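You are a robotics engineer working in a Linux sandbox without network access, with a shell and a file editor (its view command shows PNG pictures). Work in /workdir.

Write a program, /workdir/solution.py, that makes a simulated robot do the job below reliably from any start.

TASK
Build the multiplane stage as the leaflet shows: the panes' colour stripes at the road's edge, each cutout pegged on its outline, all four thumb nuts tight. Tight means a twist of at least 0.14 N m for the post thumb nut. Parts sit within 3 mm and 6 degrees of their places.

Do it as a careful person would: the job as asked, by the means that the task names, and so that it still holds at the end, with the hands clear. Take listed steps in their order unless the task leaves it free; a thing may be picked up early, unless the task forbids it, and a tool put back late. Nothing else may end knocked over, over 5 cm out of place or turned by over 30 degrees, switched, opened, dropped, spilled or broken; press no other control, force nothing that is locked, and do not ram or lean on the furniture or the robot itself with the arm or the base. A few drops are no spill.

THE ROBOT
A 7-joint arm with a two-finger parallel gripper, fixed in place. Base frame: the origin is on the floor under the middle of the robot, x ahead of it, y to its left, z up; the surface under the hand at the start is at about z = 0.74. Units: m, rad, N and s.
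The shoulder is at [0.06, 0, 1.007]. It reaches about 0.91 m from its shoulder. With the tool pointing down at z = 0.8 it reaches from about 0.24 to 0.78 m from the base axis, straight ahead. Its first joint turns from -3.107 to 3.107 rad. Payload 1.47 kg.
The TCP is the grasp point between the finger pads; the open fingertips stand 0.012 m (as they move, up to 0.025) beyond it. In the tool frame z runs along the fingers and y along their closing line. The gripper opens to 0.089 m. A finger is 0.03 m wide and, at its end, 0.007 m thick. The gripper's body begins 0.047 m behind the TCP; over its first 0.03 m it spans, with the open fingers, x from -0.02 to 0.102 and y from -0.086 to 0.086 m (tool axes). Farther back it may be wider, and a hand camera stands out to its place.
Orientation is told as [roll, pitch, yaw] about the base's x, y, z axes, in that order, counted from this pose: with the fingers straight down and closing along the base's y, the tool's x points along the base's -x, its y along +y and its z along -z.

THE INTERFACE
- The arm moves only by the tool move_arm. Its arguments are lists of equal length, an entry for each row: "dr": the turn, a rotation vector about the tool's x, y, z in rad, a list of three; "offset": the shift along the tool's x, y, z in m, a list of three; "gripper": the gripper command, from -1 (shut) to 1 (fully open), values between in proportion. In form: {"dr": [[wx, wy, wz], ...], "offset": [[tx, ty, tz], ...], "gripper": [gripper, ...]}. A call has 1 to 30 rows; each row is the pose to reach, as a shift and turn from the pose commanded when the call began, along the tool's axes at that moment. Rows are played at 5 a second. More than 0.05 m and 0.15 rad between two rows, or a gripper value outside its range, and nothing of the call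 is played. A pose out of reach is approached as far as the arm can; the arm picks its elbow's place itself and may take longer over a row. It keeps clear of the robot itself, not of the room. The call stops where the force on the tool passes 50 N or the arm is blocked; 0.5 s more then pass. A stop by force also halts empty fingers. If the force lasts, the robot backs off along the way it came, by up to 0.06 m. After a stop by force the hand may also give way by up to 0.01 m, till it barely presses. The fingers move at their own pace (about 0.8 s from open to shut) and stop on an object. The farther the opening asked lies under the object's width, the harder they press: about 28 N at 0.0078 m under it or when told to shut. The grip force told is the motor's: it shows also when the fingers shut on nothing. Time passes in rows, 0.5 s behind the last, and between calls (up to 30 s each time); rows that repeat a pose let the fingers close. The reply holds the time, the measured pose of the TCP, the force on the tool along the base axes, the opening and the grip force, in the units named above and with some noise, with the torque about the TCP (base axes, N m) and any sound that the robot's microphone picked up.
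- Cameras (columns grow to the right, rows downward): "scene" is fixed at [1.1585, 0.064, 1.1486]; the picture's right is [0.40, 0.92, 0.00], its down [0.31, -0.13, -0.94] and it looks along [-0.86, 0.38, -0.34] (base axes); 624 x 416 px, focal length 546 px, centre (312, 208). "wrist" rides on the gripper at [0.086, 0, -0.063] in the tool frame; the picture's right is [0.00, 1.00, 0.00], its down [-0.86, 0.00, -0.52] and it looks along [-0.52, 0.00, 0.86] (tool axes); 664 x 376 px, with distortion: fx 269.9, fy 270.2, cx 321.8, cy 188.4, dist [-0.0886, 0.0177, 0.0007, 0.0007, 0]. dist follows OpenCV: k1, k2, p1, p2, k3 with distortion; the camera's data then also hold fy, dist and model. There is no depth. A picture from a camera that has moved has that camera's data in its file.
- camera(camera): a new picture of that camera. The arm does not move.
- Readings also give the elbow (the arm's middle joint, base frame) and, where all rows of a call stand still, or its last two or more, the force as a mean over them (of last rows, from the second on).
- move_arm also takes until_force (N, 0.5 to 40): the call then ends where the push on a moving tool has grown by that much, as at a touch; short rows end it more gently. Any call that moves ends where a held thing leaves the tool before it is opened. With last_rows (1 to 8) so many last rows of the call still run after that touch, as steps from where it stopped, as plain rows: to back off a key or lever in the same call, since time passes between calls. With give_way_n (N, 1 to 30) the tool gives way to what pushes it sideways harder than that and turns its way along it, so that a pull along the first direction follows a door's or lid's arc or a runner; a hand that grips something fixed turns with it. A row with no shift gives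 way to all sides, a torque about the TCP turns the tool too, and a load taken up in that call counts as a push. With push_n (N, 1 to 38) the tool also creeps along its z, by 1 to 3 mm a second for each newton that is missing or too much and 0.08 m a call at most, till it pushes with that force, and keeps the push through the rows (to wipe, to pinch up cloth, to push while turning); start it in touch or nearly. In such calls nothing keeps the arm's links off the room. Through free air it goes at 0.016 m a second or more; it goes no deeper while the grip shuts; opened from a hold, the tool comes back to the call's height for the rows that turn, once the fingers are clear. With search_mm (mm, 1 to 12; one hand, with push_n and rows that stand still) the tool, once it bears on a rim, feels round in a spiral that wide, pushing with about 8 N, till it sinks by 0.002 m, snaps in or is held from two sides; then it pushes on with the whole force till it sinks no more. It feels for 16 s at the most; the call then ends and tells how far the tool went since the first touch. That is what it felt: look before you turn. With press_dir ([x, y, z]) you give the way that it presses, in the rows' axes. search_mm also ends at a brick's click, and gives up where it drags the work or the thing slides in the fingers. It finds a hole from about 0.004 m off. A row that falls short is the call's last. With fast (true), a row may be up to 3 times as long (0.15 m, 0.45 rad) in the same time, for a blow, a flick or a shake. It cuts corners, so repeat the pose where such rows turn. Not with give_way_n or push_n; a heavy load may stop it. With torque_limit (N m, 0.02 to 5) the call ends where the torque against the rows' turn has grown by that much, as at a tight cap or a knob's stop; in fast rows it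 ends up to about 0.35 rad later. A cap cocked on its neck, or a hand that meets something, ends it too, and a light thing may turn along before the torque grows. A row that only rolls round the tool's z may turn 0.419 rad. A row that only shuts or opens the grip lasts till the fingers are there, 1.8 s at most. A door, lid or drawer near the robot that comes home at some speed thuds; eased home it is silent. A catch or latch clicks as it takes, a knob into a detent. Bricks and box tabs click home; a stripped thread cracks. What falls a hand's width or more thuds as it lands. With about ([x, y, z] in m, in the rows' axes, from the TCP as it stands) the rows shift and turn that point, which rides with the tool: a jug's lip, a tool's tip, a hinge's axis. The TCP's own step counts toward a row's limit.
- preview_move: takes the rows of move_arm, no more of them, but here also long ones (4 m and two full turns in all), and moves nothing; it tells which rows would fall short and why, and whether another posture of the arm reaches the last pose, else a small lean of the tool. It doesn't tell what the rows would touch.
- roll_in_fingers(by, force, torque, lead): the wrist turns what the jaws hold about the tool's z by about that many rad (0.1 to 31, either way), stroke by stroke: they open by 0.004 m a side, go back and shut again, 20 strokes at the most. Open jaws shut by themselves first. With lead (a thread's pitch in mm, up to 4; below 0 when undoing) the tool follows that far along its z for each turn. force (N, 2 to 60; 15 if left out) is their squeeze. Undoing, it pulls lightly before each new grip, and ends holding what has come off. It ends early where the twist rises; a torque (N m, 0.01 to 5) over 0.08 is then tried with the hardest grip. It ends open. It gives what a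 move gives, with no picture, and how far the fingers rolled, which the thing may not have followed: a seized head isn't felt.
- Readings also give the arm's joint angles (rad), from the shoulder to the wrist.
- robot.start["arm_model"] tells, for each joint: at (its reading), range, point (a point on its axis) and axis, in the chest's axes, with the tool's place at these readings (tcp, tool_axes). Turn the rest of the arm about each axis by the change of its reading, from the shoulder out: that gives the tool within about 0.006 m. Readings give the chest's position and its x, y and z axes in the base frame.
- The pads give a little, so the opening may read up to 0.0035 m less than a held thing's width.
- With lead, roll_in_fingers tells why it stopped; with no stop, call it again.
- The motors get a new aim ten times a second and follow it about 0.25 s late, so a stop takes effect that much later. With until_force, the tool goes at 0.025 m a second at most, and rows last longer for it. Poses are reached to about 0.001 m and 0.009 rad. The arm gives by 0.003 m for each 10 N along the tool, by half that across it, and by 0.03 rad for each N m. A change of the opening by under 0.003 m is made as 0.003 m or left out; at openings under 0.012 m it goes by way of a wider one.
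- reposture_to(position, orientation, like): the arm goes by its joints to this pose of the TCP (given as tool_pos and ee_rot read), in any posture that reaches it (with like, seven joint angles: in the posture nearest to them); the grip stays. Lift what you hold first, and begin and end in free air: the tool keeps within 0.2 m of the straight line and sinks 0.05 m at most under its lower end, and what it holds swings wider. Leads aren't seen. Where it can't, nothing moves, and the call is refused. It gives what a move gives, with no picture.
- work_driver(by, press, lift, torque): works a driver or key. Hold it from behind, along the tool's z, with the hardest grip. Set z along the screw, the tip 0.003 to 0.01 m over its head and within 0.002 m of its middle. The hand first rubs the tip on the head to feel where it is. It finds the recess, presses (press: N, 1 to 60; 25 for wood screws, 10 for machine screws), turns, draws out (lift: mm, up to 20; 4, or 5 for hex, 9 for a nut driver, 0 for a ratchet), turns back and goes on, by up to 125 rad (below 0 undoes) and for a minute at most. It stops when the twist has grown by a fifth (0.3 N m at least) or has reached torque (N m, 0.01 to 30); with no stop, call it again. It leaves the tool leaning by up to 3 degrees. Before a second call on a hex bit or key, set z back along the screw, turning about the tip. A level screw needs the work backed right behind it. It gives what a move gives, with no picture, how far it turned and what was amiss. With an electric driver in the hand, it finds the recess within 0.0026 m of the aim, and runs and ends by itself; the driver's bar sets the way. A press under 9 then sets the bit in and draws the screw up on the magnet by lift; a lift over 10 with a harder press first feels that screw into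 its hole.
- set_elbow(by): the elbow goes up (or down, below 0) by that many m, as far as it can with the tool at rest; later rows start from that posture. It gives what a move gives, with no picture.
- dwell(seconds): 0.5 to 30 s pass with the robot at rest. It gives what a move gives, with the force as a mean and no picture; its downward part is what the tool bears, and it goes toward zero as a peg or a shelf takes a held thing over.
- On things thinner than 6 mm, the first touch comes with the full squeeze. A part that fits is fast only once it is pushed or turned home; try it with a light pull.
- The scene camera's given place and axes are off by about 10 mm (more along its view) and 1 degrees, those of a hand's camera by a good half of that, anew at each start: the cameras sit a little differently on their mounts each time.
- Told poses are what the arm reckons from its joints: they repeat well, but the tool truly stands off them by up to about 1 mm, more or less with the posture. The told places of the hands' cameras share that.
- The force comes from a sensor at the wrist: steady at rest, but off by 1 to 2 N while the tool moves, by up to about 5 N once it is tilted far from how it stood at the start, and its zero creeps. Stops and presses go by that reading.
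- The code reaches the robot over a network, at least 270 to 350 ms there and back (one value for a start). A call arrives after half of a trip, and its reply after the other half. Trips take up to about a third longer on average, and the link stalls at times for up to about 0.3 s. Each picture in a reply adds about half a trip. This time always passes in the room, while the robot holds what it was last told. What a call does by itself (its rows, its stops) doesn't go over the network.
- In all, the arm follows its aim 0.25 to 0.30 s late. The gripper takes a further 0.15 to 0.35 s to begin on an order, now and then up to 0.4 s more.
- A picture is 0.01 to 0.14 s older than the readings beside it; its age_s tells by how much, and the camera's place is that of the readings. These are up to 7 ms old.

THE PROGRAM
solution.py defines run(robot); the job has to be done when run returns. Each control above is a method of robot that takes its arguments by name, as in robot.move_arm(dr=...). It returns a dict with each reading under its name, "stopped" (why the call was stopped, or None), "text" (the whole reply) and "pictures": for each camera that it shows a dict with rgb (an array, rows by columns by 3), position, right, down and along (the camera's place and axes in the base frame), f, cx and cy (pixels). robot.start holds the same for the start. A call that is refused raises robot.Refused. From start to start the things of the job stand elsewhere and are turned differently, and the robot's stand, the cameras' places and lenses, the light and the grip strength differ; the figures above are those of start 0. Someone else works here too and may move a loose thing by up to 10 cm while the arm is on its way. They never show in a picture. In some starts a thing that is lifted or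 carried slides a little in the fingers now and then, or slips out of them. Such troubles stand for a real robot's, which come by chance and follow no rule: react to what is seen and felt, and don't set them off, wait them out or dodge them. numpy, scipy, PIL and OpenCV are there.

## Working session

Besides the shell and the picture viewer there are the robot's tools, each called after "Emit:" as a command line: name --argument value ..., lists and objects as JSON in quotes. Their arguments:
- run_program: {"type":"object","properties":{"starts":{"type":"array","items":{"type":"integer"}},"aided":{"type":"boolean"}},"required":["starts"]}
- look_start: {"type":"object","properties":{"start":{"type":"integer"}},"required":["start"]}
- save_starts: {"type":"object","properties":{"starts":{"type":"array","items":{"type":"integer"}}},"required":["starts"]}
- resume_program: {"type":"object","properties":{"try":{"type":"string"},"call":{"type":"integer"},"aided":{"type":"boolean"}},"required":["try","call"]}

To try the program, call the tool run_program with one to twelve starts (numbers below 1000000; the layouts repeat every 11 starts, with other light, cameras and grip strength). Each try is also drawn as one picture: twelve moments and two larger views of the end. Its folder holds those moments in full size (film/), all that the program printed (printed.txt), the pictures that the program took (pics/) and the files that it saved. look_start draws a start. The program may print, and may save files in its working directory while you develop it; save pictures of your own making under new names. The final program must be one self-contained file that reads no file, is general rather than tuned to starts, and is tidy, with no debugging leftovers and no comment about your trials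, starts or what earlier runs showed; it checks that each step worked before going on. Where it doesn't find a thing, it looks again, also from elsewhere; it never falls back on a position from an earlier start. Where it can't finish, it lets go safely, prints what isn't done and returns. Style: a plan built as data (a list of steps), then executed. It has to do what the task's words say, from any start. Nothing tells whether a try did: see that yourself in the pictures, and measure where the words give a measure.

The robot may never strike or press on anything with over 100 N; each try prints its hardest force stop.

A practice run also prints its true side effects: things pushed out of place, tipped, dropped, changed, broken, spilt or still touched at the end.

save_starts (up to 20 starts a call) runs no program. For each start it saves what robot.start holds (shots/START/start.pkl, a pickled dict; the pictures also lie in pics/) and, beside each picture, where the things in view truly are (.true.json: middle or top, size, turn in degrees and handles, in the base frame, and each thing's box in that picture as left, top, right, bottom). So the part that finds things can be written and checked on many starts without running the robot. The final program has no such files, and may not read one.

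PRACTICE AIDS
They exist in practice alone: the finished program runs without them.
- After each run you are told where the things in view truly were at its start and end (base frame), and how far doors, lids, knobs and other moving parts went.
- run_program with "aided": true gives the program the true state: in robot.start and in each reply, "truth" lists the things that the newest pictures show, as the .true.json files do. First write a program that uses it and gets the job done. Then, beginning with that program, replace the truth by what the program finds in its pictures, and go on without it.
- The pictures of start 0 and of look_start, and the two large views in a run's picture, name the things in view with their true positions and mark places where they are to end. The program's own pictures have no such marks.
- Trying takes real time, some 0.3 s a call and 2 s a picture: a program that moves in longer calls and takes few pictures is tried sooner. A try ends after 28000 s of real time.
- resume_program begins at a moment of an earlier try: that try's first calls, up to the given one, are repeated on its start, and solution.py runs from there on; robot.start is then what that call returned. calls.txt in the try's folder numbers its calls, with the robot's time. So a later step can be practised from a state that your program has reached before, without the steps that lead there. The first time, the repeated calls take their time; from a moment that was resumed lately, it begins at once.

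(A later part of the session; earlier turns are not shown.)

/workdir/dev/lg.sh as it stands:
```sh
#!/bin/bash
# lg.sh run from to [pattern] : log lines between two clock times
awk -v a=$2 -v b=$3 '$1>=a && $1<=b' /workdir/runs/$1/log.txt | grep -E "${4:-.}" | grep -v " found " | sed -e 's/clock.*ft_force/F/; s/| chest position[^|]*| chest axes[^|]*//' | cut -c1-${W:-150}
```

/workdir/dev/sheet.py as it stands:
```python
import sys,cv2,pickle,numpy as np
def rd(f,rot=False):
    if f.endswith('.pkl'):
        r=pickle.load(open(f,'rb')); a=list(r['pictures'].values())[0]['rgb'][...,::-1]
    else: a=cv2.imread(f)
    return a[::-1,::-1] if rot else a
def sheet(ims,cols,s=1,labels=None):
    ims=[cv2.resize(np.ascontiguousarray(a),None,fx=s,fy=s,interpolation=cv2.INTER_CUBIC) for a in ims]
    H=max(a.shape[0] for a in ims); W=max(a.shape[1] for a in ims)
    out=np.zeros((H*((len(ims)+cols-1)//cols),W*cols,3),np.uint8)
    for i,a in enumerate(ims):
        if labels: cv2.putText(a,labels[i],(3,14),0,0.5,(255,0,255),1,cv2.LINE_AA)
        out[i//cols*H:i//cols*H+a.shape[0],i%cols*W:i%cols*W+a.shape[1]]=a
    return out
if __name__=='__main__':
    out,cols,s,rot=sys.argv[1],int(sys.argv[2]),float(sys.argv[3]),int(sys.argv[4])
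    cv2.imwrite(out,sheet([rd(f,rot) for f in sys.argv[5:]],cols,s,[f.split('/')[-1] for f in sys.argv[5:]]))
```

```bash
cd /workdir; export W=170; echo 79; dev/lg.sh 021_start79 1330 1370; echo 80; dev/lg.sh 021_start80 1225 1266; echo 86; dev/lg.sh 021_start86 2100 2150; echo 87; dev/lg.sh 021_start87 1560 1596;  dev/lg.sh 021_start87 1850 1888
```

```text
79
1330 p170 hold 0.745 [-0.1 -0.0 -0.2 0.4 -1.1 0.0] slid 0.75 [0.0 -0.0 -0.4 2.2 -2.1 0.0]
1330 p170 stage 0.711 47.4 [0.1 -0.3 -0.0 0.0 -0.0 -0.6]
1333 p170 settled 0.244
1336 p170 lower True 1.08 [-0.3 0.0 1.2] [-0.17, 0.11, -0.02]
1337 p170 lower False 1.08 [-0.3 0.1 2.9] [-0.2, 0.11, -0.02]
1338 p171 hold 0.737 [-0.1 -0.0 -0.3 0.4 -0.4 -0.0] slid 0.743 [0.0 -0.1 -0.4 3.0 -1.5 0.0]
1338 p171 stage 0.694 45.4 [-0.1 -0.9 -0.0 -0.0 -0.0 3.2]
1342 p171 settled 0.15
1344 p171 lower True -0.346 [0.5 1.0 0.8] [-0.25, 0.09, 0.0]
1345 p171 off aim [-0.7 -2.4 -8.5 -5.5 5.5 -3.6] : [0.3761, 0.47, 0.8773] | ee_rot: [0.005, 0.0, -2.353] | ft_force: [4.0, 3.2, -11.2] | ft_torque: [-0.07, 0.06, 0.01] | 
1345 p172 hold 0.727 [0.1 -0.0 0.1 0.1 0.5 0.0] slid 0.729 [0.0 -0.0 0.2 0.9 5.3 0.0]
1345 p172 stage 0.465 46.2 [-0.4 -0.5 0.0 0.0 0.0 -2.2]
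1348 p172 off aim [0.3 1.7 4.0 1.8 -4.1 6.4] 763, 0.4735, 0.8836] | ee_rot: [0.005, 0.005, -2.346] | ft_force: [2.6, 2.6, -11.0] | ft_torque: [-0.06, -0.01, -0.02] | open
1350 p172 off aim [0.0 0.8 6.8 -0.2 -1.3 -1.6]  1350.0 | tool_pos: [0.3767, 0.473, 0.8878] | ee_rot: [0.005, 0.002, -2.355] | ft_force: [0.5, 1.0, 0.4] | ft_torque: [-0.1
1351 p172 settled 0.126
1353 p172 lower True 3.98 [0.5 0.9 1.4] [-0.12, 0.05, -0.01]
1355 p172 lower True 3.98 [0.4 0.8 1.5] [-0.12, 0.06, -0.01]
1355 p172 SCREW 6.98 -7 180
1358 p172    rolled 2.3 q7 2.15 [1.6 1.2 7.1] F [0.5 0.9 1.3] M [-16.0 5.0 -1.0] 19 27.8 None
1366 p172 off aim [0.3 4.5 3.7 16.2 -7.7 -1.9]  | ee_rot: [0.016, -0.009, -0.159] | ft_force: [1.5, 8.1, 3.3] | mean force: [1.24, 6.7, 2.85] | ft_torque: [0.08, -0.03, -
1366 p172    shut q7 -2.02 [0.5 4.9 3.8] F [1.5 8.1 3.3] M [8.0 -3.0 -2.0] 13.3 28.2 None
1368 p172 TROUBLE the thumb nut has left its post
1370 p172 off aim [0.3 -4.6 -3.8 -15.2 6.5 -0.1] ock: 1370.3 | tool_pos: [0.3759, 0.471, 0.8982] | ee_rot: [0.0, -0.005, -0.159] | ft_force: [0.3, 1.2, 0.9] | ft_torque: 
80
1227 p136 hold 0.538 [0.1 -0.1 0.1 -0.1 0.7 0.0] slid 0.577 [0.0 -0.1 -0.0 -0.0 36.6 0.1]
1227 p136 INSERT thumb nut(-74,48) 0.00711
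1233 p137 hold 0.642 [0.1 -0.0 0.2 0.2 0.5 0.0] slid 0.653 [-0.4 -0.1 0.4 -3.7 37.0 -0.2]
1233 p137 stage 0.696 167 [0.5 -0.6 0.1 -0.0 -0.0 -0.6]
1240 p137 settled 0.56
1242 p137 lower True 0.0936 [0.2 -0.2 0.5] [0.02, 0.04, 0.02]
1244 p138 hold 0.665 [0.1 -0.0 0.2 0.3 0.9 -0.0] slid 0.658 [-0.1 -0.1 0.4 1.7 3.3 0.0]
1244 p138 stage 0.566 154 [-0.5 -0.5 0.0 -0.0 0.0 0.1]
1247 p138 settled 0.262
1249 p138 lower True 4.8 [0.2 -0.3 0.7] [0.04, 0.03, 0.01]
1251 p138 lower True 4.7 [0.1 -0.6 0.8] [0.02, 0.05, 0.0]
1251 p138 SCREW 6.73 -7 180
1254 p138    rolled 2.5 q7 2.14 [-0.2 0.3 6.4] F [0.2 -0.3 0.1] M [4.0 4.0 0.0] 20.8 28 None
1262 p138    shut q7 -2 [-0.3 0.1 0.0] F [0.3 -0.2 0.1] M [2.0 5.0 0.0] 0 22.3 None
1264 p138 TROUBLE the thumb nut has left its post
86
2102 p218 hold 0.669 [0.1 0.0 0.2 0.3 0.1 -0.1] slid 0.668 [0.0 0.0 0.3 1.4 -0.9 -0.2]
2102 p218 stage 0.408 159 [0.4 -0.1 0.0 -0.0 -0.0 -4.0]
2106 p218 settled 0.112
2108 p218 lower True 0.608 [-0.9 0.9 -0.6] [-0.1, -0.32, -0.01]
2109 p218 lower False 0.608 [-1.3 0.4 -0.1] [-0.11, -0.32, -0.02]
2110 p218 off aim [-0.2 1.3 4.0 6.0 -2.7 1.2] pos: [0.2767, 0.618, 0.8891] | ee_rot: [0.0, 0.007, -1.838] | ft_force: [-1.4, 0.9, 2.1] | ft_torque: [-0.1, -0.25, 0.0] | o
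2110 p219 hold 0.635 [0.2 0.0 0.3 0.0 0.8 -0.1] slid 0.637 [-0.4 0.0 0.8 -0.4 18.3 -0.2]
2110 p219 stage 0.311 157 [0.4 -0.8 0.1 -0.0 -0.0 -2.3]
2112 p219 off aim [-1.2 -2.2 -6.0 -14.3 8.3 3.6] 2756, 0.615, 0.8775] | ee_rot: [-0.005, -0.012, -1.836] | ft_force: [-4.4, 2.1, -1.1] | ft_torque: [-0.13, -0.3, 0.01] | 
2118 p219 settled 0.897
2120 p219 lower True 3.19 [-2.0 1.0 1.0] [-0.12, -0.31, -0.01]
2122 p219 lower True 3.19 [-2.0 1.0 0.9] [-0.14, -0.3, -0.01]
2122 p219 SCREW 5.35 -7 180
2126 p219    rolled 2.3 q7 2.15 [0.3 0.2 5.0] F [-2.0 1.2 0.3] M [-17.0 -31.0 0.0] 19.2 26.5 None
2134 p219    shut q7 -2 [2.3 -0.4 0.4] F [-2.0 1.2 0.2] M [-16.0 -30.0 0.0] 20.8 26.8 None
2137 p219    rolled 6.6 q7 2 [1.0 0.3 1.4] F [-2.6 0.0 3.5] M [-15.0 -29.0 0.0] 20.8 26.7 None
2146 p219    shut q7 -1.99 [2.1 -0.9 0.2] F [-2.1 1.5 -0.1] M [-20.0 -32.0 -1.0] 0 21.4 None
2148 p219 TROUBLE the thumb nut has left its post
87
1562 p191 gripped 0.0204 0.0203 [-1.0 0.2 -1.0 0.9 -0.4 6.0]
1565 p192 hold 0.55 [0.4 0.1 0.6 -0.1 3.0 0.0] slid 0.569 [0.1 0.1 1.0 0.8 14.0 0.1]
1565 p192 INSERT thumb nut(74,48) 0.00513
1571 p193 hold 0.684 [0.4 0.1 0.7 0.3 1.7 0.1] slid 0.686 [0.1 0.1 1.2 1.0 -12.2 0.2]
1571 p193 stage 0.549 84.4 [0.2 1.3 -0.0 -0.0 0.0 0.4]
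1577 p193 settled 0.374
1579 p193 lower True 2.93 [-0.1 0.0 1.4] [-0.06, 0.01, 0.01]
1580 p193 lower True 2.93 [-0.2 0.4 1.2] [-0.08, 0.0, 0.01]
1580 p193 SCREW 6.02 -7 180
1584 p193    rolled 2.4 q7 2.16 [0.4 0.2 8.0] F [0.3 0.2 2.7] M [-13.0 1.0 2.0] 20.7 28.1 None
1592 p193    shut q7 -2.04 [-0.3 -0.2 -0.2] F [0.0 0.7 0.5] M [-10.0 3.0 1.0] 0 22.8 None
1594 p193 TROUBLE the thumb nut has left its post
1850 p230 hold 0.631 [-0.1 0.1 -0.3 0.1 -2.9 -0.0] slid 0.65 [0.0 0.1 -0.5 -0.3 -19.7 -0.0]
1850 p230 stage 0.54 84.4 [0.3 1.3 -0.0 -0.0 -0.0 0.1]
1855 p230 settled 0.361
1857 p230 lower True -0.273 [-0.2 -0.2 0.5] [-0.05, 0.05, 0.01]
1858 p230 off aim [-0.5 3.4 6.6 10.0 -7.3 0.1] 0.4244, 0.5727, 0.8942] | ee_rot: [0.003, 0.023, -2.089] | ft_force: [-0.4, 0.5, 3.6] | ft_torque: [-0.08, -0.06, 0.0] | op
1858 p231 hold 0.658 [-0.3 0.0 -0.5 -0.3 -0.5 -0.0] slid 0.668 [-0.0 0.1 -0.9 -1.0 3.9 -0.0]
1858 p231 stage 0.63 76.4 [-0.5 0.2 0.0 0.0 0.0 -0.1]
1860 p231 off aim [1.0 -4.6 -8.9 -19.7 11.9 -3.9] ool_pos: [0.425, 0.568, 0.8794] | ee_rot: [0.0, -0.007, -2.091] | ft_force: [0.8, 1.9, 2.5] | ft_torque: [-0.05, 0.01, 0
1861 p231 off aim [-1.9 -2.0 -7.3 -5.0 3.4 0.1] s: [0.4221, 0.5706, 0.881] | ee_rot: [0.0, 0.01, -2.087] | ft_force: [-0.1, -0.2, -9.7] | ft_torque: [-0.09, 0.08, 0.02] |
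1864 p231 off aim [2.5 1.9 5.0 7.4 -6.6 5.2]  [0.4252, 0.574, 0.8917] | ee_rot: [0.003, 0.024, -2.082] | ft_force: [3.0, 2.0, -7.0] | ft_torque: [-0.06, 0.01, 0.02] | ope
1865 p231 settled 2.08
1867 p231 off aim [4.7 1.8 0.0 9.1 -8.2 -5.9] int angles: [1.237, 0.86, -0.422, 1.068, 0.333, 1.246, -0.197] | elbow: [0.1631, 0.232, 1.1619] | joints allow a turn about 
1867 p231 lower True 5.38 [2.6 1.9 -7.2] [-0.06, 0.04, 0.01]
1869 p231 lower True 3.68 [3.2 2.2 -6.8] [0.05, -0.01, -0.01]
1871 p231 lower True 1.28 [3.6 2.5 -6.6] [0.08, -0.01, -0.01]
1872 p231 lower True 1.18 [3.9 2.4 -6.8] [0.06, 0.0, 0.0]
1872 p231 SCREW 4.18 -7 179
1875 p231    rolled 2.5 q7 2.18 [5.6 3.3 6.1] F [3.9 2.9 -6.6] M [8.0 -7.0 0.0] 19.2 27.9 None
1882 p231 off aim [-0.0 -0.3 5.2 2.8 -5.6 -5.0] pos: [0.4235, 0.5715, 0.882] | ee_rot: [0.028, -0.019, -0.12] | ft_force: [1.5, -0.4, 5.3] | ft_torque: [0.06, -0.03, -0.0
1884 p231    shut q7 -2.04 [-1.1 -0.8 5.4] F [-0.9 -2.3 6.5] M [-9.0 3.0 -1.0] 0 22.4 None
1886 p231 TROUBLE the thumb nut has left its post
1887 p231 off aim [-1.3 -0.4 -4.1 -5.8 9.8 2.8] 1887.8 | tool_pos: [0.4222, 0.5711, 0.9039] | ee_rot: [0.021, -0.01, -0.117] | ft_force: [0.3, 0.0, 0.6] | ft_torque: [0.0
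```

```bash
cd /workdir; export W=150; dev/lg.sh 021_start82 2215 2340 | cut -c1-150; dev/lg.sh 021_start77 1190 1320 | cut -c1-130
```

```text
2215 p205 gripped 0.0196 0.0203 [0.6 -0.0 -0.5 -0.0 1.9 -2.1]
2219 p206 hold 0.539 [-0.2 0.1 -0.2 0.1 2.4 0.1] slid 0.633 [-0.5 0.1 -0.2 -0.7 57.7 -0.1]
2219 p206 INSERT thumb nut(74,-48) 0.118
2223 p207 hold 0.558 [-0.2 0.1 -0.2 0.0 2.5 0.0] slid 0.626 [-0.5 0.1 -0.2 -1.8 49.0 -0.2]
2223 p207 stage 0.518 17.6 [0.0 -0.5 -0.0 0.0 0.0 -0.4]
2226 p207 settled 0.452
2228 p207 lower True 4.24 [0.3 -0.6 -1.1] [0.09, 0.05, 0.0]
2230 p207 lower True 3.54 [0.0 -0.5 -0.7] [0.1, 0.04, 0.01]
2231 p207 lower True 3.54 [0.1 -0.7 -0.4] [0.08, 0.05, 0.01]
2231 p207 SCREW 6.82 -2 180
2234 p207    rolled 1.0 q7 2.24 [-0.3 -0.1 1.1] F [0.5 0.1 -0.5] M [6.0 5.0 1.0] 19.6 27.6 None
2243 p207    shut q7 -1.98 [0.4 -0.2 0.1] F [0.3 0.1 -0.7] M [9.0 6.0 2.0] 20.4 28.5 None
2246 p207    rolled 5.3 q7 1.98 [-0.2 -0.1 -0.9] F [-2.0 0.1 -0.9] M [10.0 10.0 0.0] 19.6 27.6 None
2254 p207    shut q7 -2 [-0.1 -0.1 -0.3] F [0.5 -0.2 -0.8] M [7.0 9.0 1.0] 20.8 28.4 None
2257 p207    rolled 9.6 q7 2 [-0.1 -0.2 -0.9] F [0.3 -0.3 -1.0] M [8.0 3.0 1.0] 20.8 27.9 None
2265 p207    shut q7 -2 [-0.1 -0.2 0.1] F [0.1 0.3 -0.9] M [10.0 7.0 1.0] 19.2 27.6 None
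2269 p207    rolled 13.9 q7 1.98 [-0.3 -0.2 -0.7] F [0.3 -0.4 -0.8] M [14.0 10.0 0.0] 19.2 27 None
2277 p207    shut q7 -2 [0.4 -0.3 0.4] F [0.6 0.2 -0.6] M [11.0 9.0 1.0] 20.8 28.5 None
2280 p207    rolled 18.2 q7 1.99 [-0.2 -0.1 -0.6] F [-2.4 -0.4 -0.6] M [12.0 7.0 3.0] 20.8 27.2 None
2288 p207    shut q7 -1.99 [0.3 -0.5 -0.5] F [-0.2 0.0 -0.6] M [9.0 4.0 1.0] 19.2 28.2 None
2291 p207    rolled 22.5 q7 1.99 [-0.5 -0.2 -1.4] F [-2.5 0.1 -0.7] M [19.0 1.0 2.0] 19.6 28.3 None
2299 p207    shut q7 -2 [0.3 -0.4 -0.3] F [0.3 -0.1 -0.6] M [7.0 3.0 1.0] 20.8 28.2 None
2302 p207    rolled 26.8 q7 1.99 [-0.3 -0.1 -1.0] F [-2.6 -0.4 -0.6] M [17.0 2.0 -1.0] 20.8 27.3 None
2311 p207    shut q7 -2 [-0.0 -0.4 -0.6] F [0.2 -1.2 -0.8] M [8.0 4.0 1.0] 19.2 27.6 None
2315 p207    rolled 31.1 q7 2 [-0.1 -0.3 -1.4] F [0.3 -0.2 -0.9] M [9.0 3.0 -1.0] 19.2 28.3 None
2324 p207    shut q7 -2 [0.4 -0.1 -0.2] F [0.4 -0.4 -1.0] M [3.0 5.0 0.0] 20.8 27.8 None
2327 p207    rolled 35.4 q7 1.99 [-0.1 0.0 -1.0] F [-2.3 -0.1 -1.0] M [7.0 18.0 -1.0] 20.8 28.3 None
2335 p207    shut q7 -1.99 [0.5 -0.1 0.8] F [0.4 0.0 1.2] M [9.0 5.0 1.0] 0 22.6 None
2337 p207 TROUBLE the thumb nut has left its post
1190 p152 hold 0.731 [0.1 -0.1 0.2 0.4 0.2 -0.0] slid 0.725 [0.0 -0.1 0.3 2.4 -1.5 -0.1]
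1190 p152 INSERT thumb nut(-74,-48) 0.00725
1194 p153 hold 0.747 [0.1 -0.0 0.2 -0.6 0.9 0.0] slid 0.751 [0.0 -0.1 0.3 -3.4 4.1 0.0]
1194 p153 stage 0.554 44.4 [0.2 -0.1 -0.0 0.0 -0.0 -0.3]
1197 p153 settled 0.481
1200 p153 lower True 1.96 [0.0 -0.2 0.2] [0.06, 0.03, -0.01]
1201 p153 lower True 1.96 [0.0 -0.2 0.4] [0.06, -0.03, -0.03]
1201 p153 SCREW 5.2 -7 180
1205 p153    rolled 2.4 q7 2.25 [0.3 -1.0 5.1] F [-0.3 -3.0 1.3] M [5.0 7.0 0.0] 19.7 27.9 None
1213 p153    shut q7 -2.21 [-0.3 -0.8 0.3] F [0.2 0.6 0.5] M [5.0 7.0 1.0] 20.4 28.4 None
1216 p153    rolled 6.9 q7 2.2 [0.0 -0.3 -0.6] F [0.1 0.2 0.7] M [6.0 4.0 -2.0] 19.7 27.8 None
1225 p153    shut q7 -2.2 [-0.2 -0.7 0.3] F [-0.1 1.5 0.3] M [7.0 5.0 0.0] 20.7 28.1 None
1228 p153    rolled 11.4 q7 2.21 [0.2 -0.9 -0.3] F [0.4 0.5 0.9] M [3.0 6.0 0.0] 20.7 28 None
1237 p153    shut q7 -2.21 [-0.2 -0.8 -0.0] F [0.1 0.1 0.5] M [3.0 2.0 -2.0] 20.7 28 None
1240 p153    rolled 15.9 q7 2.21 [0.4 -1.0 -0.9] F [2.7 -0.7 0.3] M [3.0 4.0 1.0] 20.7 27.8 None
1249 p153    shut q7 -2.21 [0.0 -1.1 0.3] F [0.4 -0.7 0.1] M [-1.0 2.0 -3.0] 20.4 27.6 None
1252 p153    rolled 20.4 q7 2.21 [0.2 -0.9 -0.2] F [2.4 -0.3 0.8] M [5.0 0.0 0.0] 19 28 None
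1261 p153    shut q7 -2.21 [-0.1 -0.8 0.2] F [0.2 -0.2 0.2] M [4.0 3.0 0.0] 20.4 28.1 None
1264 p153    rolled 24.9 q7 2.2 [0.1 -0.9 -0.6] F [0.1 -0.3 0.3] M [6.0 4.0 -2.0] 20.4 28.1 None
1272 p153    shut q7 -2.19 [-0.1 -0.9 -0.3] F [-0.1 0.3 0.3] M [5.0 2.0 -1.0] 20.7 28.1 None
1275 p153    rolled 29.4 q7 2.2 [0.4 -1.3 -0.8] F [2.6 -0.6 0.3] M [3.0 3.0 1.0] 20.7 28.1 None
1284 p153    shut q7 -2.21 [-0.3 -1.1 -0.5] F [0.1 -0.7 0.3] M [4.0 2.0 -1.0] 20.4 28.1 None
1287 p153    rolled 33.9 q7 2.22 [0.6 -1.4 -0.9] F [2.1 -1.0 0.3] M [4.0 3.0 -4.0] 19 27.7 None
1295 p153    shut q7 -2.22 [-0.2 -0.9 0.4] F [0.2 -0.3 0.2] M [6.0 3.0 -1.0] 20.4 28.6 None
1298 p153 off aim [0.2 -0.5 0.0 -1.5 -5.5 -2304.0] _torque: [0.05, 0.01, 0.05] | opening: 0.0197 | grasp_force: 27.9 | joint angle
1298 p153    rolled 36.2 q7 0.049 [0.3 -0.5 -0.0] F [0.0 0.0 0.4] M [5.0 1.0 5.0] 19.7 27.9 stopped in row 7: the torque grew by t
1304 p153    shut q7 -0.969 [-0.1 -0.3 0.1] F [-0.6 -1.0 0.2] M [1.0 8.0 -2.0] 20.4 27.5 None
1320 p153    tightened 1.0 q7 -0.829 [0.3 -0.8 -0.3] F [0.3 -0.2 0.3] M [5.0 5.0 -2.0] 31.6 0.1 the twist at the wrist rose to the
```

```bash
cd /workdir; grep -n "OUTLINES\|NUT_RADIUS\|def nut\|ramp" -A1 src/20_shapes.py | cut -c1-220 | head -70; sed -n 1,30p dev/common.py
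```

```text
12:NUT_RADIUS, NUT_HEIGHT, BOSS_RADIUS = 10.15, 13.0, 6.4
13-
--
213:def nut_shape():
214-    """A knurled wheel with a boss under it."""
215:    rim, boss, outward = circle(0, 0, NUT_RADIUS), circle(0, 0, BOSS_RADIUS, count=18), np.c_[circle(0, 0, 1, count=18), np.zeros(18)]
216-    edges = Edges().prism(circle(0, 0, 9.9), -10.4, -0.2, spacing=2, foot_weight=0.4)
--
222:    grasps = [Grasp(0, 0, 0, angle, 2 * NUT_RADIUS, 7) for angle in range(0, 180, 15)]
223-    body = np.vstack([shell(rim, -10, 0, 3), shell(boss, -NUT_HEIGHT, -10, 3)])
--
243:    ramp = [(-23, -14), (23, -14), (23, 14), (13.1, 14), (-23, -8.9)]
244-    cat = [(-16.6, -24), (15.4, -24), (17.5, 4.5), (1.5, 24), (-17.5, 24)]
--
257:        cutout_shape("ramp", "orange", ramp, [(-11.7, -7), (11.7, -7)], [(15, 0, 90, 28, 0), (0, -11, 0, 46, 0.5)], [-90, 0, 122]),
258-        cutout_shape("cat", "cream", cat, [(-9.5, -10.5), (9, -10.5)], [(-3, 0, 90, 48, 0), (0.2, -3, 1, 34.6, 0.3)], [-90, -4, 39, 90, 181])]
--
260:    for colour, outlines in OUTLINES.items():
261-        name = f"{colour} pane"
--
266:OUTLINES = {"blue": {"sun": (36.0, 32.4), "cloud": (-29.7, 31.0)},
267-            "green": {"tree": (40.0, -0.4), "house": (-38.0, 3.7)},
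268:            "purple": {"ramp": (31.0, -35.2), "cat": (-15.3, -18.2)}}
269-SHAPES = kit()
import sys,pickle,glob,json,os
import numpy as np,cv2
np.set_printoptions(precision=4,suppress=True,linewidth=160)
def src(*names):
    g={}
    for f in sorted(glob.glob('/workdir/src/*.py')):
        if not names or os.path.basename(f)[:2] in names: exec(compile(open(f).read(),f,'exec'),g)
    g.pop('__builtins__'); 
    import builtins; g['__builtins__']=builtins
    return g
def pic(f):
    if f.endswith('.pkl'):
        r=pickle.load(open(f,'rb')); return r['pictures'].get('wrist') or r['pictures']['scene']
    p=json.load(open(f[:-4]+'.json')); p['rgb']=cv2.imread(f)[...,::-1].copy(); return p
def overlay(view,items,s=2,crop=None):
    im=cv2.resize(np.clip(view.image,0,255).astype(np.uint8)[...,::-1],None,fx=s,fy=s,interpolation=cv2.INTER_CUBIC); allp=[]
    for e,T in items:
        i,p,o=e.seen(T,view); allp.append(p)
        for u,v in (p+0.5)*s-0.5: cv2.circle(im,(int(u*16),int(v*16)),12,(255,0,255),-1,cv2.LINE_AA,4)
    if crop:
        p=np.vstack(allp); c=((p.min(0)+p.max(0))/2*s).astype(int) if len(p) else np.array([332*s,188*s],int)
        w,h=crop; im=cv2.copyMakeBorder(im,h,h,w,w,0); im=im[c[1]+h//2:c[1]+h//2+h,c[0]+w//2:c[0]+w//2+w]
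    return im
def rect(view,T,w,h,res):
    u,v=np.meshgrid((np.arange(int(round(w/res)))+.5)*res-w/2,h/2-(np.arange(int(round(h/res)))+.5)*res)
    P=np.stack([u,v,0*u],-1)*1e-3@T[:3,:3].T+T[:3,3]; uv=view.project(P)
    return view.sample(uv,how=cv2.INTER_CUBIC),view.shows(P,uv)
def ruler(im,w,h,res,step=10,lines=False):
    im=np.ascontiguousarray(np.clip(im,0,255).astype(np.uint8)[...,::-1])
    for k in range(-50,51):
```

```bash
cd /workdir; cat src/60_scout.py
```

```text
# ---------------------------------------------------------------- getting about and looking

# Rounds of places on the stage to look at, each with the hand's turn; the later ones only when a part is missing.
SURVEY = [([(0, .03), (-.27, .03), (-.28, -.12), (-.05, -.12), (.17, -.12), (.39, -.12), (.29, .03)], -90),
          ([(.45, 0), (.4, -.2), (.13, -.2), (.1, .02), (-.1, .02), (-.13, -.2), (-.4, -.2), (-.45, 0)], -130)]
WATCHED_MIDDLE, WATCHED_SIZE = flat(0, -0.07, 0), (1.25, 0.6)
# How a load may have slid between the pads: mm sideways and down, and its turn.
SLIDES = [(0, 0, 0), (0, 4, 0), (0, 8, 0), (0, 0, 0.12), (0, 0, -0.12), (0, 3, 0.3), (0, 3, -0.3), (4, 0, 0), (-4, 0, 0)]


class Scout:
    """Takes the hand about over the table, and keeps the world as its camera sees it."""

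    def __init__(self, robot):
        self.arm, self.world = Arm(robot), World(None)
        self.held = self.hold = self.gripped = None

    def headroom(self, T):
        """How far the hand and its load are, at a tool pose, over the height at which they clear everything."""
        low = lowest(T, hand_boxes(self.arm.width))
        return (min(low, lowest(T @ self.hold, self.held.shape.bounds)) if self.held else low) - self.world.clear_height

    def aloft(self, T, direction=UP):
        return drawn_in(nudged(T, direction * max(0, -self.headroom(T)) / max(direction[2], 0.4)))

    def check_load(self, stop=None):
        """Notes it when the load has left the fingers."""
        if self.held and stop:
            self.arm.wait()
        if self.held and self.arm.opening < 3 * MM:
            part, self.held = self.held, None
            self.lose(part, "slipped out of the fingers")

    def lose(self, part, how):
        self.world.parts.remove(part)
        raise Trouble(f"the {part.shape.name} {how}")

    def go(self, *goals, **options):
        stop = self.arm.move(*goals, **options)
        self.check_load(stop)
        if stop:
            raise (Rethink if stop == FELL_SHORT else Trouble)(stop)

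    def rise(self, direction=UP, step=0.025):
        if self.headroom(self.arm.aim) < -3 * MM:
            self.go(self.aloft(self.arm.aim, direction), step=step)

    def travel(self, goal):
        """Goes up, over everything, and down to the goal."""
        self.rise()
        over = self.aloft(goal)
        for last_try in (False, True):
            try:
                self.go(*map(self.aloft, between(self.arm.aim, over, self.hold[:3, 3] if self.held else (0, 0, 0))), step=0.048)
                break
            except Rethink:
                if last_try:
                    raise
            finally:
                self.arm.straighten()
        if np.linalg.norm(difference(self.arm.aim, goal)) > 1.5 * MM:
            self.go(goal, step=0.02)

    def look_from(self, T):
        """A view from this tool pose, or from as near to it as the arm gets."""
        with suppress(Rethink):
            self.travel(T)
        return self.arm.look()

    def look_at(self, point, yaw, distance=0.3, lean=20 * DEG):
        return self.look_from(self.aloft(overlook(point, yaw, lean, distance)))

    def look_closely(self, shape, T, yaw):
        """A slanting view of a shape that may lie at T, from as near as the things about it allow."""
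        point, boxes = shape.middle(T), hand_boxes(self.arm.width) + [[-0.015], [0.015]]
        things = np.vstack([self.world.obstacles(point), apply(raised(T, 0.01), shape.body)])
        for distance in np.arange(0.14 + shape.radius, 0.4, 0.02):
            tool = overlook(point, yaw, -15 * DEG, distance)
            if self.headroom(tool) > 0 or not self.world.intrusion(tool, boxes) and all(
                    gap_to(raised(tool, by), boxes, things) == ROOM for by in (0, 0.03, 0.06)):
                return self.look_from(tool)
        return self.look_at(point, yaw)

    def masked(self, view, parts, without=None):
        """The view without what the load and these parts hide."""
        if self.held and self.held is not without:
            view = view.hidden_by(view.tool @ self.hold, self.held.shape.boxes)
        for part in parts:
            if part is not without and part is not self.held:
                view = view.hidden_by(part.T, part.shape.boxes)
        return view

    def find_stage(self):
        """Finds the stage's base, first where the pictures at hand show it and then all round."""
        base, arm = SHAPES["base"], self.arm
        hints = [place for view in (View(arm.robot.start["pictures"]["scene"]), arm.first_view)
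                 for place in Search([view], flat(*view.on_level(view.centre, STAGE_Z)), (1.2, 1.2)).find(base, -UP, MAT_Z, 1)]
        places = [T[:3, 3] for _, T in sorted(hints, key=lambda place: -place[0])]
        places += [apply(flat(*SHOULDER[:2], STAGE_Z, angle * DEG), (0.55, 0, 0)) for angle in (80, 40, 0, -40, -80, -120, 120)]
        for place in places:
            view = self.look_at(place, bearing(place) - np.pi)
            for score, T in Search([view], flat(*place), (0.8, 0.8)).find(base, -UP, MAT_Z, 1):
                log("stage hint", score, T)
                if score > 0.28:
                    views = [self.look_at(T[:3, 3], bearing(T[:3, 3]) + turn * DEG, 0.23, lean * DEG)
                             for turn, lean in ((90, 20), (135, -10), (225, -10), (270, 20))]
                    if self.calibrate(T, views + [view], (16, 16, 12, 12, 8, 6, 4, 3, 2, 2, 2)):
                        return views
        raise Trouble("the stage's base was not found")

    def calibrate(self, T, views, reaches):
        """Fits the base, and with it the camera's mount; tells whether that worked."""
        fit = fit_edges(SHAPES["base"].edges, T, views, (0.02, 0.02, 3 * MM, 0.001, 0.001, 0.1), reaches,
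                        eye_sigma=[6 * MM] * 3 + [0.012] * 3)
        log("calibrate", fit.score, fit.T, difference(self.arm.eye, np.eye(4)) * 1000)
        if fit.score > DOUBTFUL:
            self.world.move_stage(fit.T)
        else:
            self.arm.eye[:] = np.eye(4)
        return fit.score > DOUBTFUL

    def look_round(self, places, turn):
        stage = self.world.stage
        return [self.look_at(apply(stage, (x, y, 0)), yaw_of(stage) + turn * DEG) for x, y in places]

    def first_survey(self):
        """Finds the stage, sets the camera's mount and brightness right, and finds the parts."""
        self.arm.roll_to(0)
        close_views = self.find_stage()
        views = self.look_round(*SURVEY[0])
        if not self.calibrate(self.world.stage, close_views + views, (4, 3, 2, 2, 2)):
            raise Trouble("the stage's base was lost from sight")
        chart = Chart(views, self.world.stage @ flat(0, -0.065, MAT_Z - STAGE_Z), (0.66, 0.27))
        self.arm.gain = float(sum(PALETTE["mat"][0]) / np.median(chart.colours[chart.shown], axis=0).sum())
        for view in views:
            view.image = view.image * self.arm.gain
        self.find_parts(views, tidy=True)

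    def survey(self):
        """Finds the stage again, sees which loose parts still lie where they did, and finds the others."""
        views = self.look_round(*SURVEY[0])
        self.relocate_stage(views)
        for part in self.world.loose:
            near = [self.masked(view, self.world.parts, part) for view in best_views(views, part.T[:3, 3], 3)]
            fit = sighting(part.shape, part.T, near, (2 * MM, 2 * MM, MM, 0.03, 0.03, 0.04), (4, 3, 2, 2))
            if fit.merit > DOUBTFUL or fit.score > CLEAR:
                part.T = self.world.settled(part.shape, fit.T)
            elif fit.count > 10:
                log("gone", part.shape.name, fit.merit, fit.score)
                self.world.parts.remove(part)
        self.find_parts(views, tidy=False)

    def find_parts(self, views, tidy):
        """Picks the missing parts out of the views, and looks from elsewhere for those that aren't in them."""
        world = self.world
        for places, turn in [([], 0)] + SURVEY[1:]:
            views = views + self.look_round(places, turn)
            search = Search([self.masked(view, world.built) for view in views], world.stage @ WATCHED_MIDDLE, WATCHED_SIZE)
            world.chart_ground(search)
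            for shape in sorted(world.missing, key=lambda shape: -shape.radius):
                self.hunt(search, shape, tidy and not places)
            if not world.missing:
                break
        log("missing", [shape.name for shape in world.missing])
        world.chart_ground(search)

    def hunt(self, search, shape, tidy):
        """Adds the missing parts of a shape to the world. On a tidy table they lie face up, and a
        clear fit is enough; otherwise each likely place is looked at closely."""
        world, doubtful, looks = self.world, [], 0

        def is_free(T):
            return world.could_lie(shape, T, world.parts) and not overlaps(shape, T, [part for part in world.refuted if part.shape is shape])

        for fit in candidates(search, shape, shape.face_up if tidy else shape.downs, world.grounds(shape, not tidy), is_free):
            log("found", shape.name, fit.merit, inv(world.stage) @ fit.T)
            plain = tidy and fit.merit > CLEAR - 0.08 and (shape.kind == "cutout" or tilt_of(fit.T) < 0.2)
            seen = fit if plain else self.inspect(shape, fit.T)
            if seen and (plain or seen.merit > CLEAR):
                world.parts.append(Part(shape, world.settled(shape, seen.T)))
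            else:
                world.refuted.append(Part(shape, fit.T))
                looks, doubtful = looks + 1, doubtful + [(seen, world.refuted[-1])] * bool(seen)
            if not world.missing[shape] or looks == 3:
                break
        for seen, guess in sorted(doubtful, key=lambda pair: 0.08 * (world.height_of(shape, pair[0].T) > 0.013) - pair[0].merit):
            if world.missing[shape] and not overlaps(shape, seen.T, world.parts):
                world.parts.append(Part(shape, world.settled(shape, seen.T)))
                world.refuted.remove(guess)

    def inspect(self, shape, guess, without=None):
        """Looks from three sides at a part that may lie any way up about the guess; returns its fit, or None."""
        world, middle, others = self.world, shape.middle(guess), self.world.besides(without)
        yaws = sorted(bearing(middle) - np.array([60, 180, 300]) * DEG, reverse=wrist_pose(self.arm.aim)[1] < 0)
        views = [self.masked(self.look_closely(shape, guess, yaw), others) for yaw in yaws]
        search = Search(views, flat(*middle), [2 * shape.radius + 0.13] * 2)
        fit = scrutinise(search, shape, guess, world.grounds(shape, True), lambda T: world.could_lie(shape, T, others))
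        log("INSPECT", shape.name, *([fit.merit, fit.score, marks_seen(shape, fit.T, views), inv(world.stage) @ fit.T] if fit else []))
        return fit if fit and fit.merit > DOUBTFUL else None

    def fit_stage(self, T, views, sigma, reaches):
        """Fits the base near T, through what is built on it."""
        built = [Part(part.shape, T @ part.seat) for part in self.world.built]
        return fit_edges(SHAPES["base"].edges, T, [self.masked(view, built) for view in views],
                         (sigma, sigma, 0.3 * MM, 0.001, 0.001, 5 * sigma), reaches)

    def follow_stage(self, view):
        """Takes up a small shift of the stage. Where its base hardly shows, the topmost parts have to be in their places."""
        world = self.world
        fit = self.fit_stage(world.stage, [view], 1.5 * MM, (4, 3, 2, 2))
        log("stage", fit.score, fit.count, difference(fit.T, world.stage) * 1000)
        if fit.score > 0.3:
            world.move_stage(fit.T)
        elif not any(fit_edges(part.shape.edges, part.T, [self.masked(view, [])], (MM,) * 3 + (0.005,) * 3, (3, 2, 2)).score > 0.45
                     for part in sorted(world.built, key=lambda part: part.seat[2, 3])[-3:]):
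            raise Trouble("the stage isn't where it was")

    def relocate_stage(self, views):
        """Finds the stage again, wherever it may have been pushed."""
        stage = self.world.stage
        guesses = [stage] + [T for _, T in Search(views, stage, (0.55, 0.55)).find(SHAPES["base"], -UP, MAT_Z, 3)]
        views = best_views(views, stage[:3, 3], 4)
        fits = [self.fit_stage(self.fit_stage(T, views, 8 * MM, (8, 6, 4, 3)).T, views, 2 * MM, (3, 2, 2)) for T in guesses]
        fit = max(fits, key=lambda fit: fit.score)
        log("relocate", [round(fit.score, 2) for fit in fits], difference(fit.T, stage) * 1000)
        if fit.score < 0.3:
            raise Trouble("the stage was lost from sight")
        self.world.move_stage(fit.T)

    def refit(self, part, views):
        """Fits a loose part in close views. It has to lie about where it was thought to, in the newest too."""
        shape, views = part.shape, [self.masked(view, self.world.parts, part) for view in views]
        fit = sighting(shape, part.T, views, (3 * MM, 3 * MM, 1.5 * MM, 0.04, 0.04, 0.05))
        if fit.count < 10:
            return
        if fit.merit < CLEAR:
            log("refit first", fit.merit, fit.score)
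            loose = examine(shape, part.T, views, 12)
            fit = loose if loose.merit > fit.merit + 0.15 else fit
        newest = fit_edges(shape.edges, fit.T, views[-1:], (0.5 * MM,) * 3 + (0.005,) * 3, (2, 2))
        log("refit", shape.name, fit.merit, fit.score, newest.score, difference(fit.T, part.T) * 1000, "tilt", tilt_of(fit.T) / DEG)
        if fit.merit < DOUBTFUL and fit.score < 0.45 or newest.count > 10 and newest.score < 0.28:
            self.lose(part, "isn't where it was")
        part.T = self.world.settled(shape, fit.T)

    def refit_hold(self, view, askew=False):
        """Fits the load in the fingers. Its distance from the camera is hard to tell, so it is taken to sit as
        it was gripped, or to have slid straight down, unless it was gripped askew or isn't seen so.
        The hand's shadow spoils the colours, so only the edges count."""
        tool, up = view.tool, upward(view.tool)
        axes = np.c_[np.cross(tool[:3, 1], up), tool[:3, 1], up]
        pads = pose(apply(tool, (0, 0, tip_reach(self.arm.opening) - 4 * MM)), axes)
        gripped = [tool @ hold for hold in self.gripped]
        slides = [pads @ pose((x * MM, 0, -z * MM), (0, turn, 0)) @ inv(pads) @ gripped[0] for x, z, turn in SLIDES]

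        def best(guesses, shifts, turns, reaches=(10, 8, 6, 4, 3, 2, 2)):
            fits = [fit_edges(self.held.shape.edges, T, [view], np.r_[np.array(shifts) * MM, turns], reaches, axes=axes) for T in guesses]
            return max(fits, key=lambda fit: fit.score * min(1, fit.count / 15))

        fit = kept = best(gripped, (0.6, 0.6, 0.8), (0.012, 0.02, 0.012), (5, 4, 3, 2, 2))
        slid = best(slides[:1 if kept.score > 0.7 else -2], (0.6, 0.8, 4), (0.03, 0.15, 0.02))
        log("hold", kept.score, difference(inv(tool) @ kept.T, self.gripped[0]) * 1000, "slid", slid.score, difference(inv(tool) @ slid.T, self.gripped[0]) * 1000)
        fit = slid if slid.score > fit.score + 0.1 else fit
        if askew or fit.score < 0.35:
            moved = best(slides + gripped[1:], (4, 1.5, 4), (0.04, 0.15, 0.04))
            log("moved", moved.score, difference(inv(tool) @ moved.T, self.gripped[0]) * 1000)
            fit = moved if moved.score > fit.score + (0.1 if askew else 0.2) else fit
        self.hold = inv(tool) @ fit.T if fit.score > 0.2 else self.gripped[0]
        if fit is not kept or len(self.gripped) > 1:
            self.gripped = [self.hold]
```

```bash
cd /workdir/runs; for s in 77 79 81 82 83 84 85; do echo "== $s"; awk '/SCREW/{f=($5>-3)} f&&/SCREW|shut|rolled|tightened/' 021_start$s/log.txt | sed -e 's/M \[[^]]*\]//' -e 's/stopped in row/STOP/' | awk '{printf "%s ", $3; if($3=="SCREW") print $4,$5; else if ($3=="shut") print $8,"Fz",$12,"op",$13; else print $4,$9,"Fx",$11,$12,$13,"op",$14,$16}' | awk '/SCREW/{print; n=0; next} {n++; a=a" | "$0} n%2==0{print a; a=""} END{print a}' | tail -n +6 | head -18 | cut -c1-150; done
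```

```text
== 77
 | rolled 18.2 -1.0] Fx [-0.3 0.2 0.7] op 20.7 None | shut -0.2] Fz 0.5] op 19
 | rolled 22.5 -0.9] Fx [-0.1 -0.2 0.4] op 19 None | shut 0.1] Fz 0.6] op 20.7
 | rolled 26.9 -0.4] Fx [-0.6 -0.2 0.4] op 20.7 None | shut 0.2] Fz 0.5] op 19
 | rolled 31.2 -0.6] Fx [-0.7 0.1 0.3] op 19 None | shut 0.1] Fz 0.7] op 20.7
 | rolled 35.5 -0.8] Fx [-0.6 -0.1 0.4] op 20.7 None | shut -0.4] Fz 0.6] op 19
 | rolled 35.8 -0.5] Fx [-0.4 -0.1 0.7] op 19 STOP | shut -0.4] Fz 0.7] op 19.7
 | tightened 0.0 -0.5] Fx [0.0 -0.1 0.5] op 29.6 the
== 79
 | rolled 18.5 -0.8] Fx [-0.2 1.0 2.4] op 19.7 None | shut -0.1] Fz 2.7] op 20.7
 | rolled 22.8 -1.0] Fx [-1.4 0.9 1.9] op 20.7 None | shut -0.1] Fz 1.9] op 19.7
 | rolled 27.1 -0.8] Fx [-0.5 1.7 2.4] op 19.7 None | shut 0.0] Fz 2.2] op 20.7
 | rolled 31.5 -0.8] Fx [-0.5 0.8 2.0] op 20.7 None | shut 0.0] Fz 2.1] op 19.7
 | rolled 35.8 -0.8] Fx [-0.6 0.7 2.1] op 19.7 None | shut 0.2] Fz 2.4] op 20.7
 | rolled 36.1 1.9] Fx [1.6 1.4 5.2] op 0 STOP | shut -1.1] Fz 2.4] op 20.7
 | tightened 1.0 -1.4] Fx [1.0 1.1 1.9] op 31.6 the
== 81
 | rolled 21.1 -1.0] Fx [0.3 -1.0 -1.2] op 19.7 None | shut -0.0] Fz -1.5] op 20.9
 | rolled 25.5 -0.6] Fx [0.9 -0.3 -1.1] op 20.9 None | shut -0.2] Fz -1.2] op 19.9
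 | rolled 29.8 -0.8] Fx [0.6 -0.3 -1.4] op 19.7 None | shut 1.1] Fz 1.2] op 0
SCREW 1.27 -2.17
 | rolled 30.4 -4.4] Fx [-2.3 -2.0 -0.3] op 19.7 STOP | shut 0.1] Fz -1.0] op 20.4
 | tightened 4.0 -0.4] Fx [1.0 -0.3 -1.5] op 31.7 None | shut 1.7] Fz -0.5] op 0
SCREW 0.631 -2.18
 | rolled 30.9 -3.5] Fx [-0.6 0.7 1.7] op 19.2 STOP | shut 1.6] Fz 0.5] op 0
SCREW 0.481 -2.19
 | rolled 31.4 -4.7] Fx [1.7 -1.6 -1.3] op 19.2 STOP | shut 1.5] Fz 0.0] op 0
SCREW 0.0729 -2.19
 | rolled 35.2 -4.7] Fx [0.9 0.2 -1.5] op 20.4 None | shut -0.6] Fz -1.1] op 19.2
 | rolled 37.4 -0.9] Fx [2.3 0.2 -0.8] op 19.2 STOP | shut 1.1] Fz 0.9] op 0
SCREW -0.702 -2.18
 | rolled 37.7 -5.6] Fx [2.1 -0.7 -2.0] op 20.4 STOP | shut 0.7] Fz 0.4] op 0

== 82
 | rolled 18.2 -0.6] Fx [-2.4 -0.4 -0.6] op 20.8 None | shut -0.5] Fz -0.6] op 19.2
 | rolled 22.5 -1.4] Fx [-2.5 0.1 -0.7] op 19.6 None | shut -0.3] Fz -0.6] op 20.8
 | rolled 26.8 -1.0] Fx [-2.6 -0.4 -0.6] op 20.8 None | shut -0.6] Fz -0.8] op 19.2
 | rolled 31.1 -1.4] Fx [0.3 -0.2 -0.9] op 19.2 None | shut -0.2] Fz -1.0] op 20.8
 | rolled 35.4 -1.0] Fx [-2.3 -0.1 -1.0] op 20.8 None | shut 0.8] Fz 1.2] op 0
SCREW -0.375 -2.19
 | rolled 36.0 -5.7] Fx [1.4 -2.0 -0.8] op 19.6 STOP | shut 1.5] Fz 1.6] op 0
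SCREW -0.278 -2.18
 | rolled 36.4 -3.5] Fx [0.8 -1.8 2.5] op 19.6 STOP | shut -1.7] Fz -1.3] op 20.8
 | tightened 0.9 -2.0] Fx [0.1 -1.1 -1.5] op 31.6 the
== 83
 | rolled 18.2 -1.1] Fx [-0.6 -0.4 0.0] op 19.5 None | shut 0.1] Fz 0.4] op 20.8
 | rolled 22.5 -0.4] Fx [-0.6 -0.1 0.5] op 20.8 None | shut 0.1] Fz 0.3] op 19.5
 | rolled 26.8 -0.4] Fx [0.3 -3.0 0.2] op 19.5 None | shut -0.2] Fz 0.4] op 20.8
 | rolled 31.1 -1.1] Fx [-0.4 -0.3 0.2] op 20.8 None | shut 1.2] Fz 2.8] op 0
SCREW 0.267 -2.18
 | rolled 31.9 -4.7] Fx [0.6 1.1 0.9] op 19.5 STOP | shut -0.9] Fz 0.3] op 20.8
 | tightened 4.0 -1.6] Fx [-0.3 -0.5 -0.1] op 31.7 None | shut 1.4] Fz 2.8] op 0
SCREW -0.535 -2.18
 | rolled 32.3 -5.7] Fx [0.0 -0.1 0.9] op 19.5 STOP | shut -0.1] Fz 0.5] op 19.5
 | tightened 0.2 -0.4] Fx [0.0 -0.1 0.4] op 30.7 the
== 84
 | rolled 18.5 -0.5] Fx [0.8 -0.1 1.1] op 19.2 None | shut -0.3] Fz 1.1] op 20.8
 | rolled 22.8 -0.7] Fx [1.0 0.0 1.1] op 20.8 None | shut -0.4] Fz 1.2] op 19.6
 | rolled 27.1 -0.8] Fx [1.5 -0.3 0.7] op 19.6 None | shut 1.1] Fz 2.1] op 0
SCREW 1.34 -2.19
 | rolled 28.3 -3.6] Fx [1.4 -2.4 1.3] op 19.2 None | shut -0.0] Fz 1.1] op 20.4
 | rolled 32.6 -0.6] Fx [0.7 1.1 1.0] op 20.4 None | shut 1.8] Fz 2.1] op 0
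SCREW 0.622 -2.18
 | rolled 33.1 -2.5] Fx [0.4 -0.8 3.3] op 19.2 STOP | shut -1.6] Fz 0.9] op 20.8
 | tightened 4.0 -2.4] Fx [0.9 0.6 0.9] op 32 None | shut 1.5] Fz 1.8] op 0
SCREW -0.276 -2.19
 | rolled 33.5 -4.7] Fx [1.8 0.0 1.0] op 19.6 STOP | shut 1.9] Fz 2.4] op 0
SCREW -0.247 -2.17
 | rolled 33.6 -4.7] Fx [-0.1 -0.3 1.1] op 20.4 STOP | shut 1.7] Fz 1.8] op 0
SCREW 0.0767 -2.16
 | rolled 33.7 -5.9] Fx [1.7 -0.3 1.1] op 19.6 STOP | shut 1.4] Fz 3.4] op 0
SCREW -0.0814 -2.17
 | rolled 34.2 -4.5] Fx [1.9 0.2 0.8] op 19.6 STOP | shut 1.2] Fz 3.7] op 0
SCREW 0.111 -2.18
== 85
 | rolled 19.2 -0.6] Fx [0.2 3.2 0.7] op 20.8 None | shut -0.2] Fz 0.6] op 19.6
 | rolled 23.6 -0.7] Fx [0.7 1.6 0.4] op 19.2 None | shut -0.2] Fz 0.3] op 20.8
 | rolled 28.1 -1.0] Fx [0.4 1.5 0.6] op 20.8 None | shut -0.3] Fz 0.5] op 20.8
 | rolled 32.6 -0.9] Fx [0.1 0.6 0.3] op 20.8 None | shut 1.1] Fz 3.1] op 0
SCREW -0.048 -2.18
 | rolled 33.1 -4.1] Fx [-2.1 -0.4 0.8] op 19.2 STOP | shut 1.5] Fz 1.0] op 0
SCREW -0.0885 -2.19
 | rolled 33.7 -3.3] Fx [-1.3 -1.3 2.8] op 19.2 STOP | shut -0.6] Fz 0.2] op 19.6
 | tightened 3.0 -1.7] Fx [0.0 0.4 0.5] op 29.6 the
```

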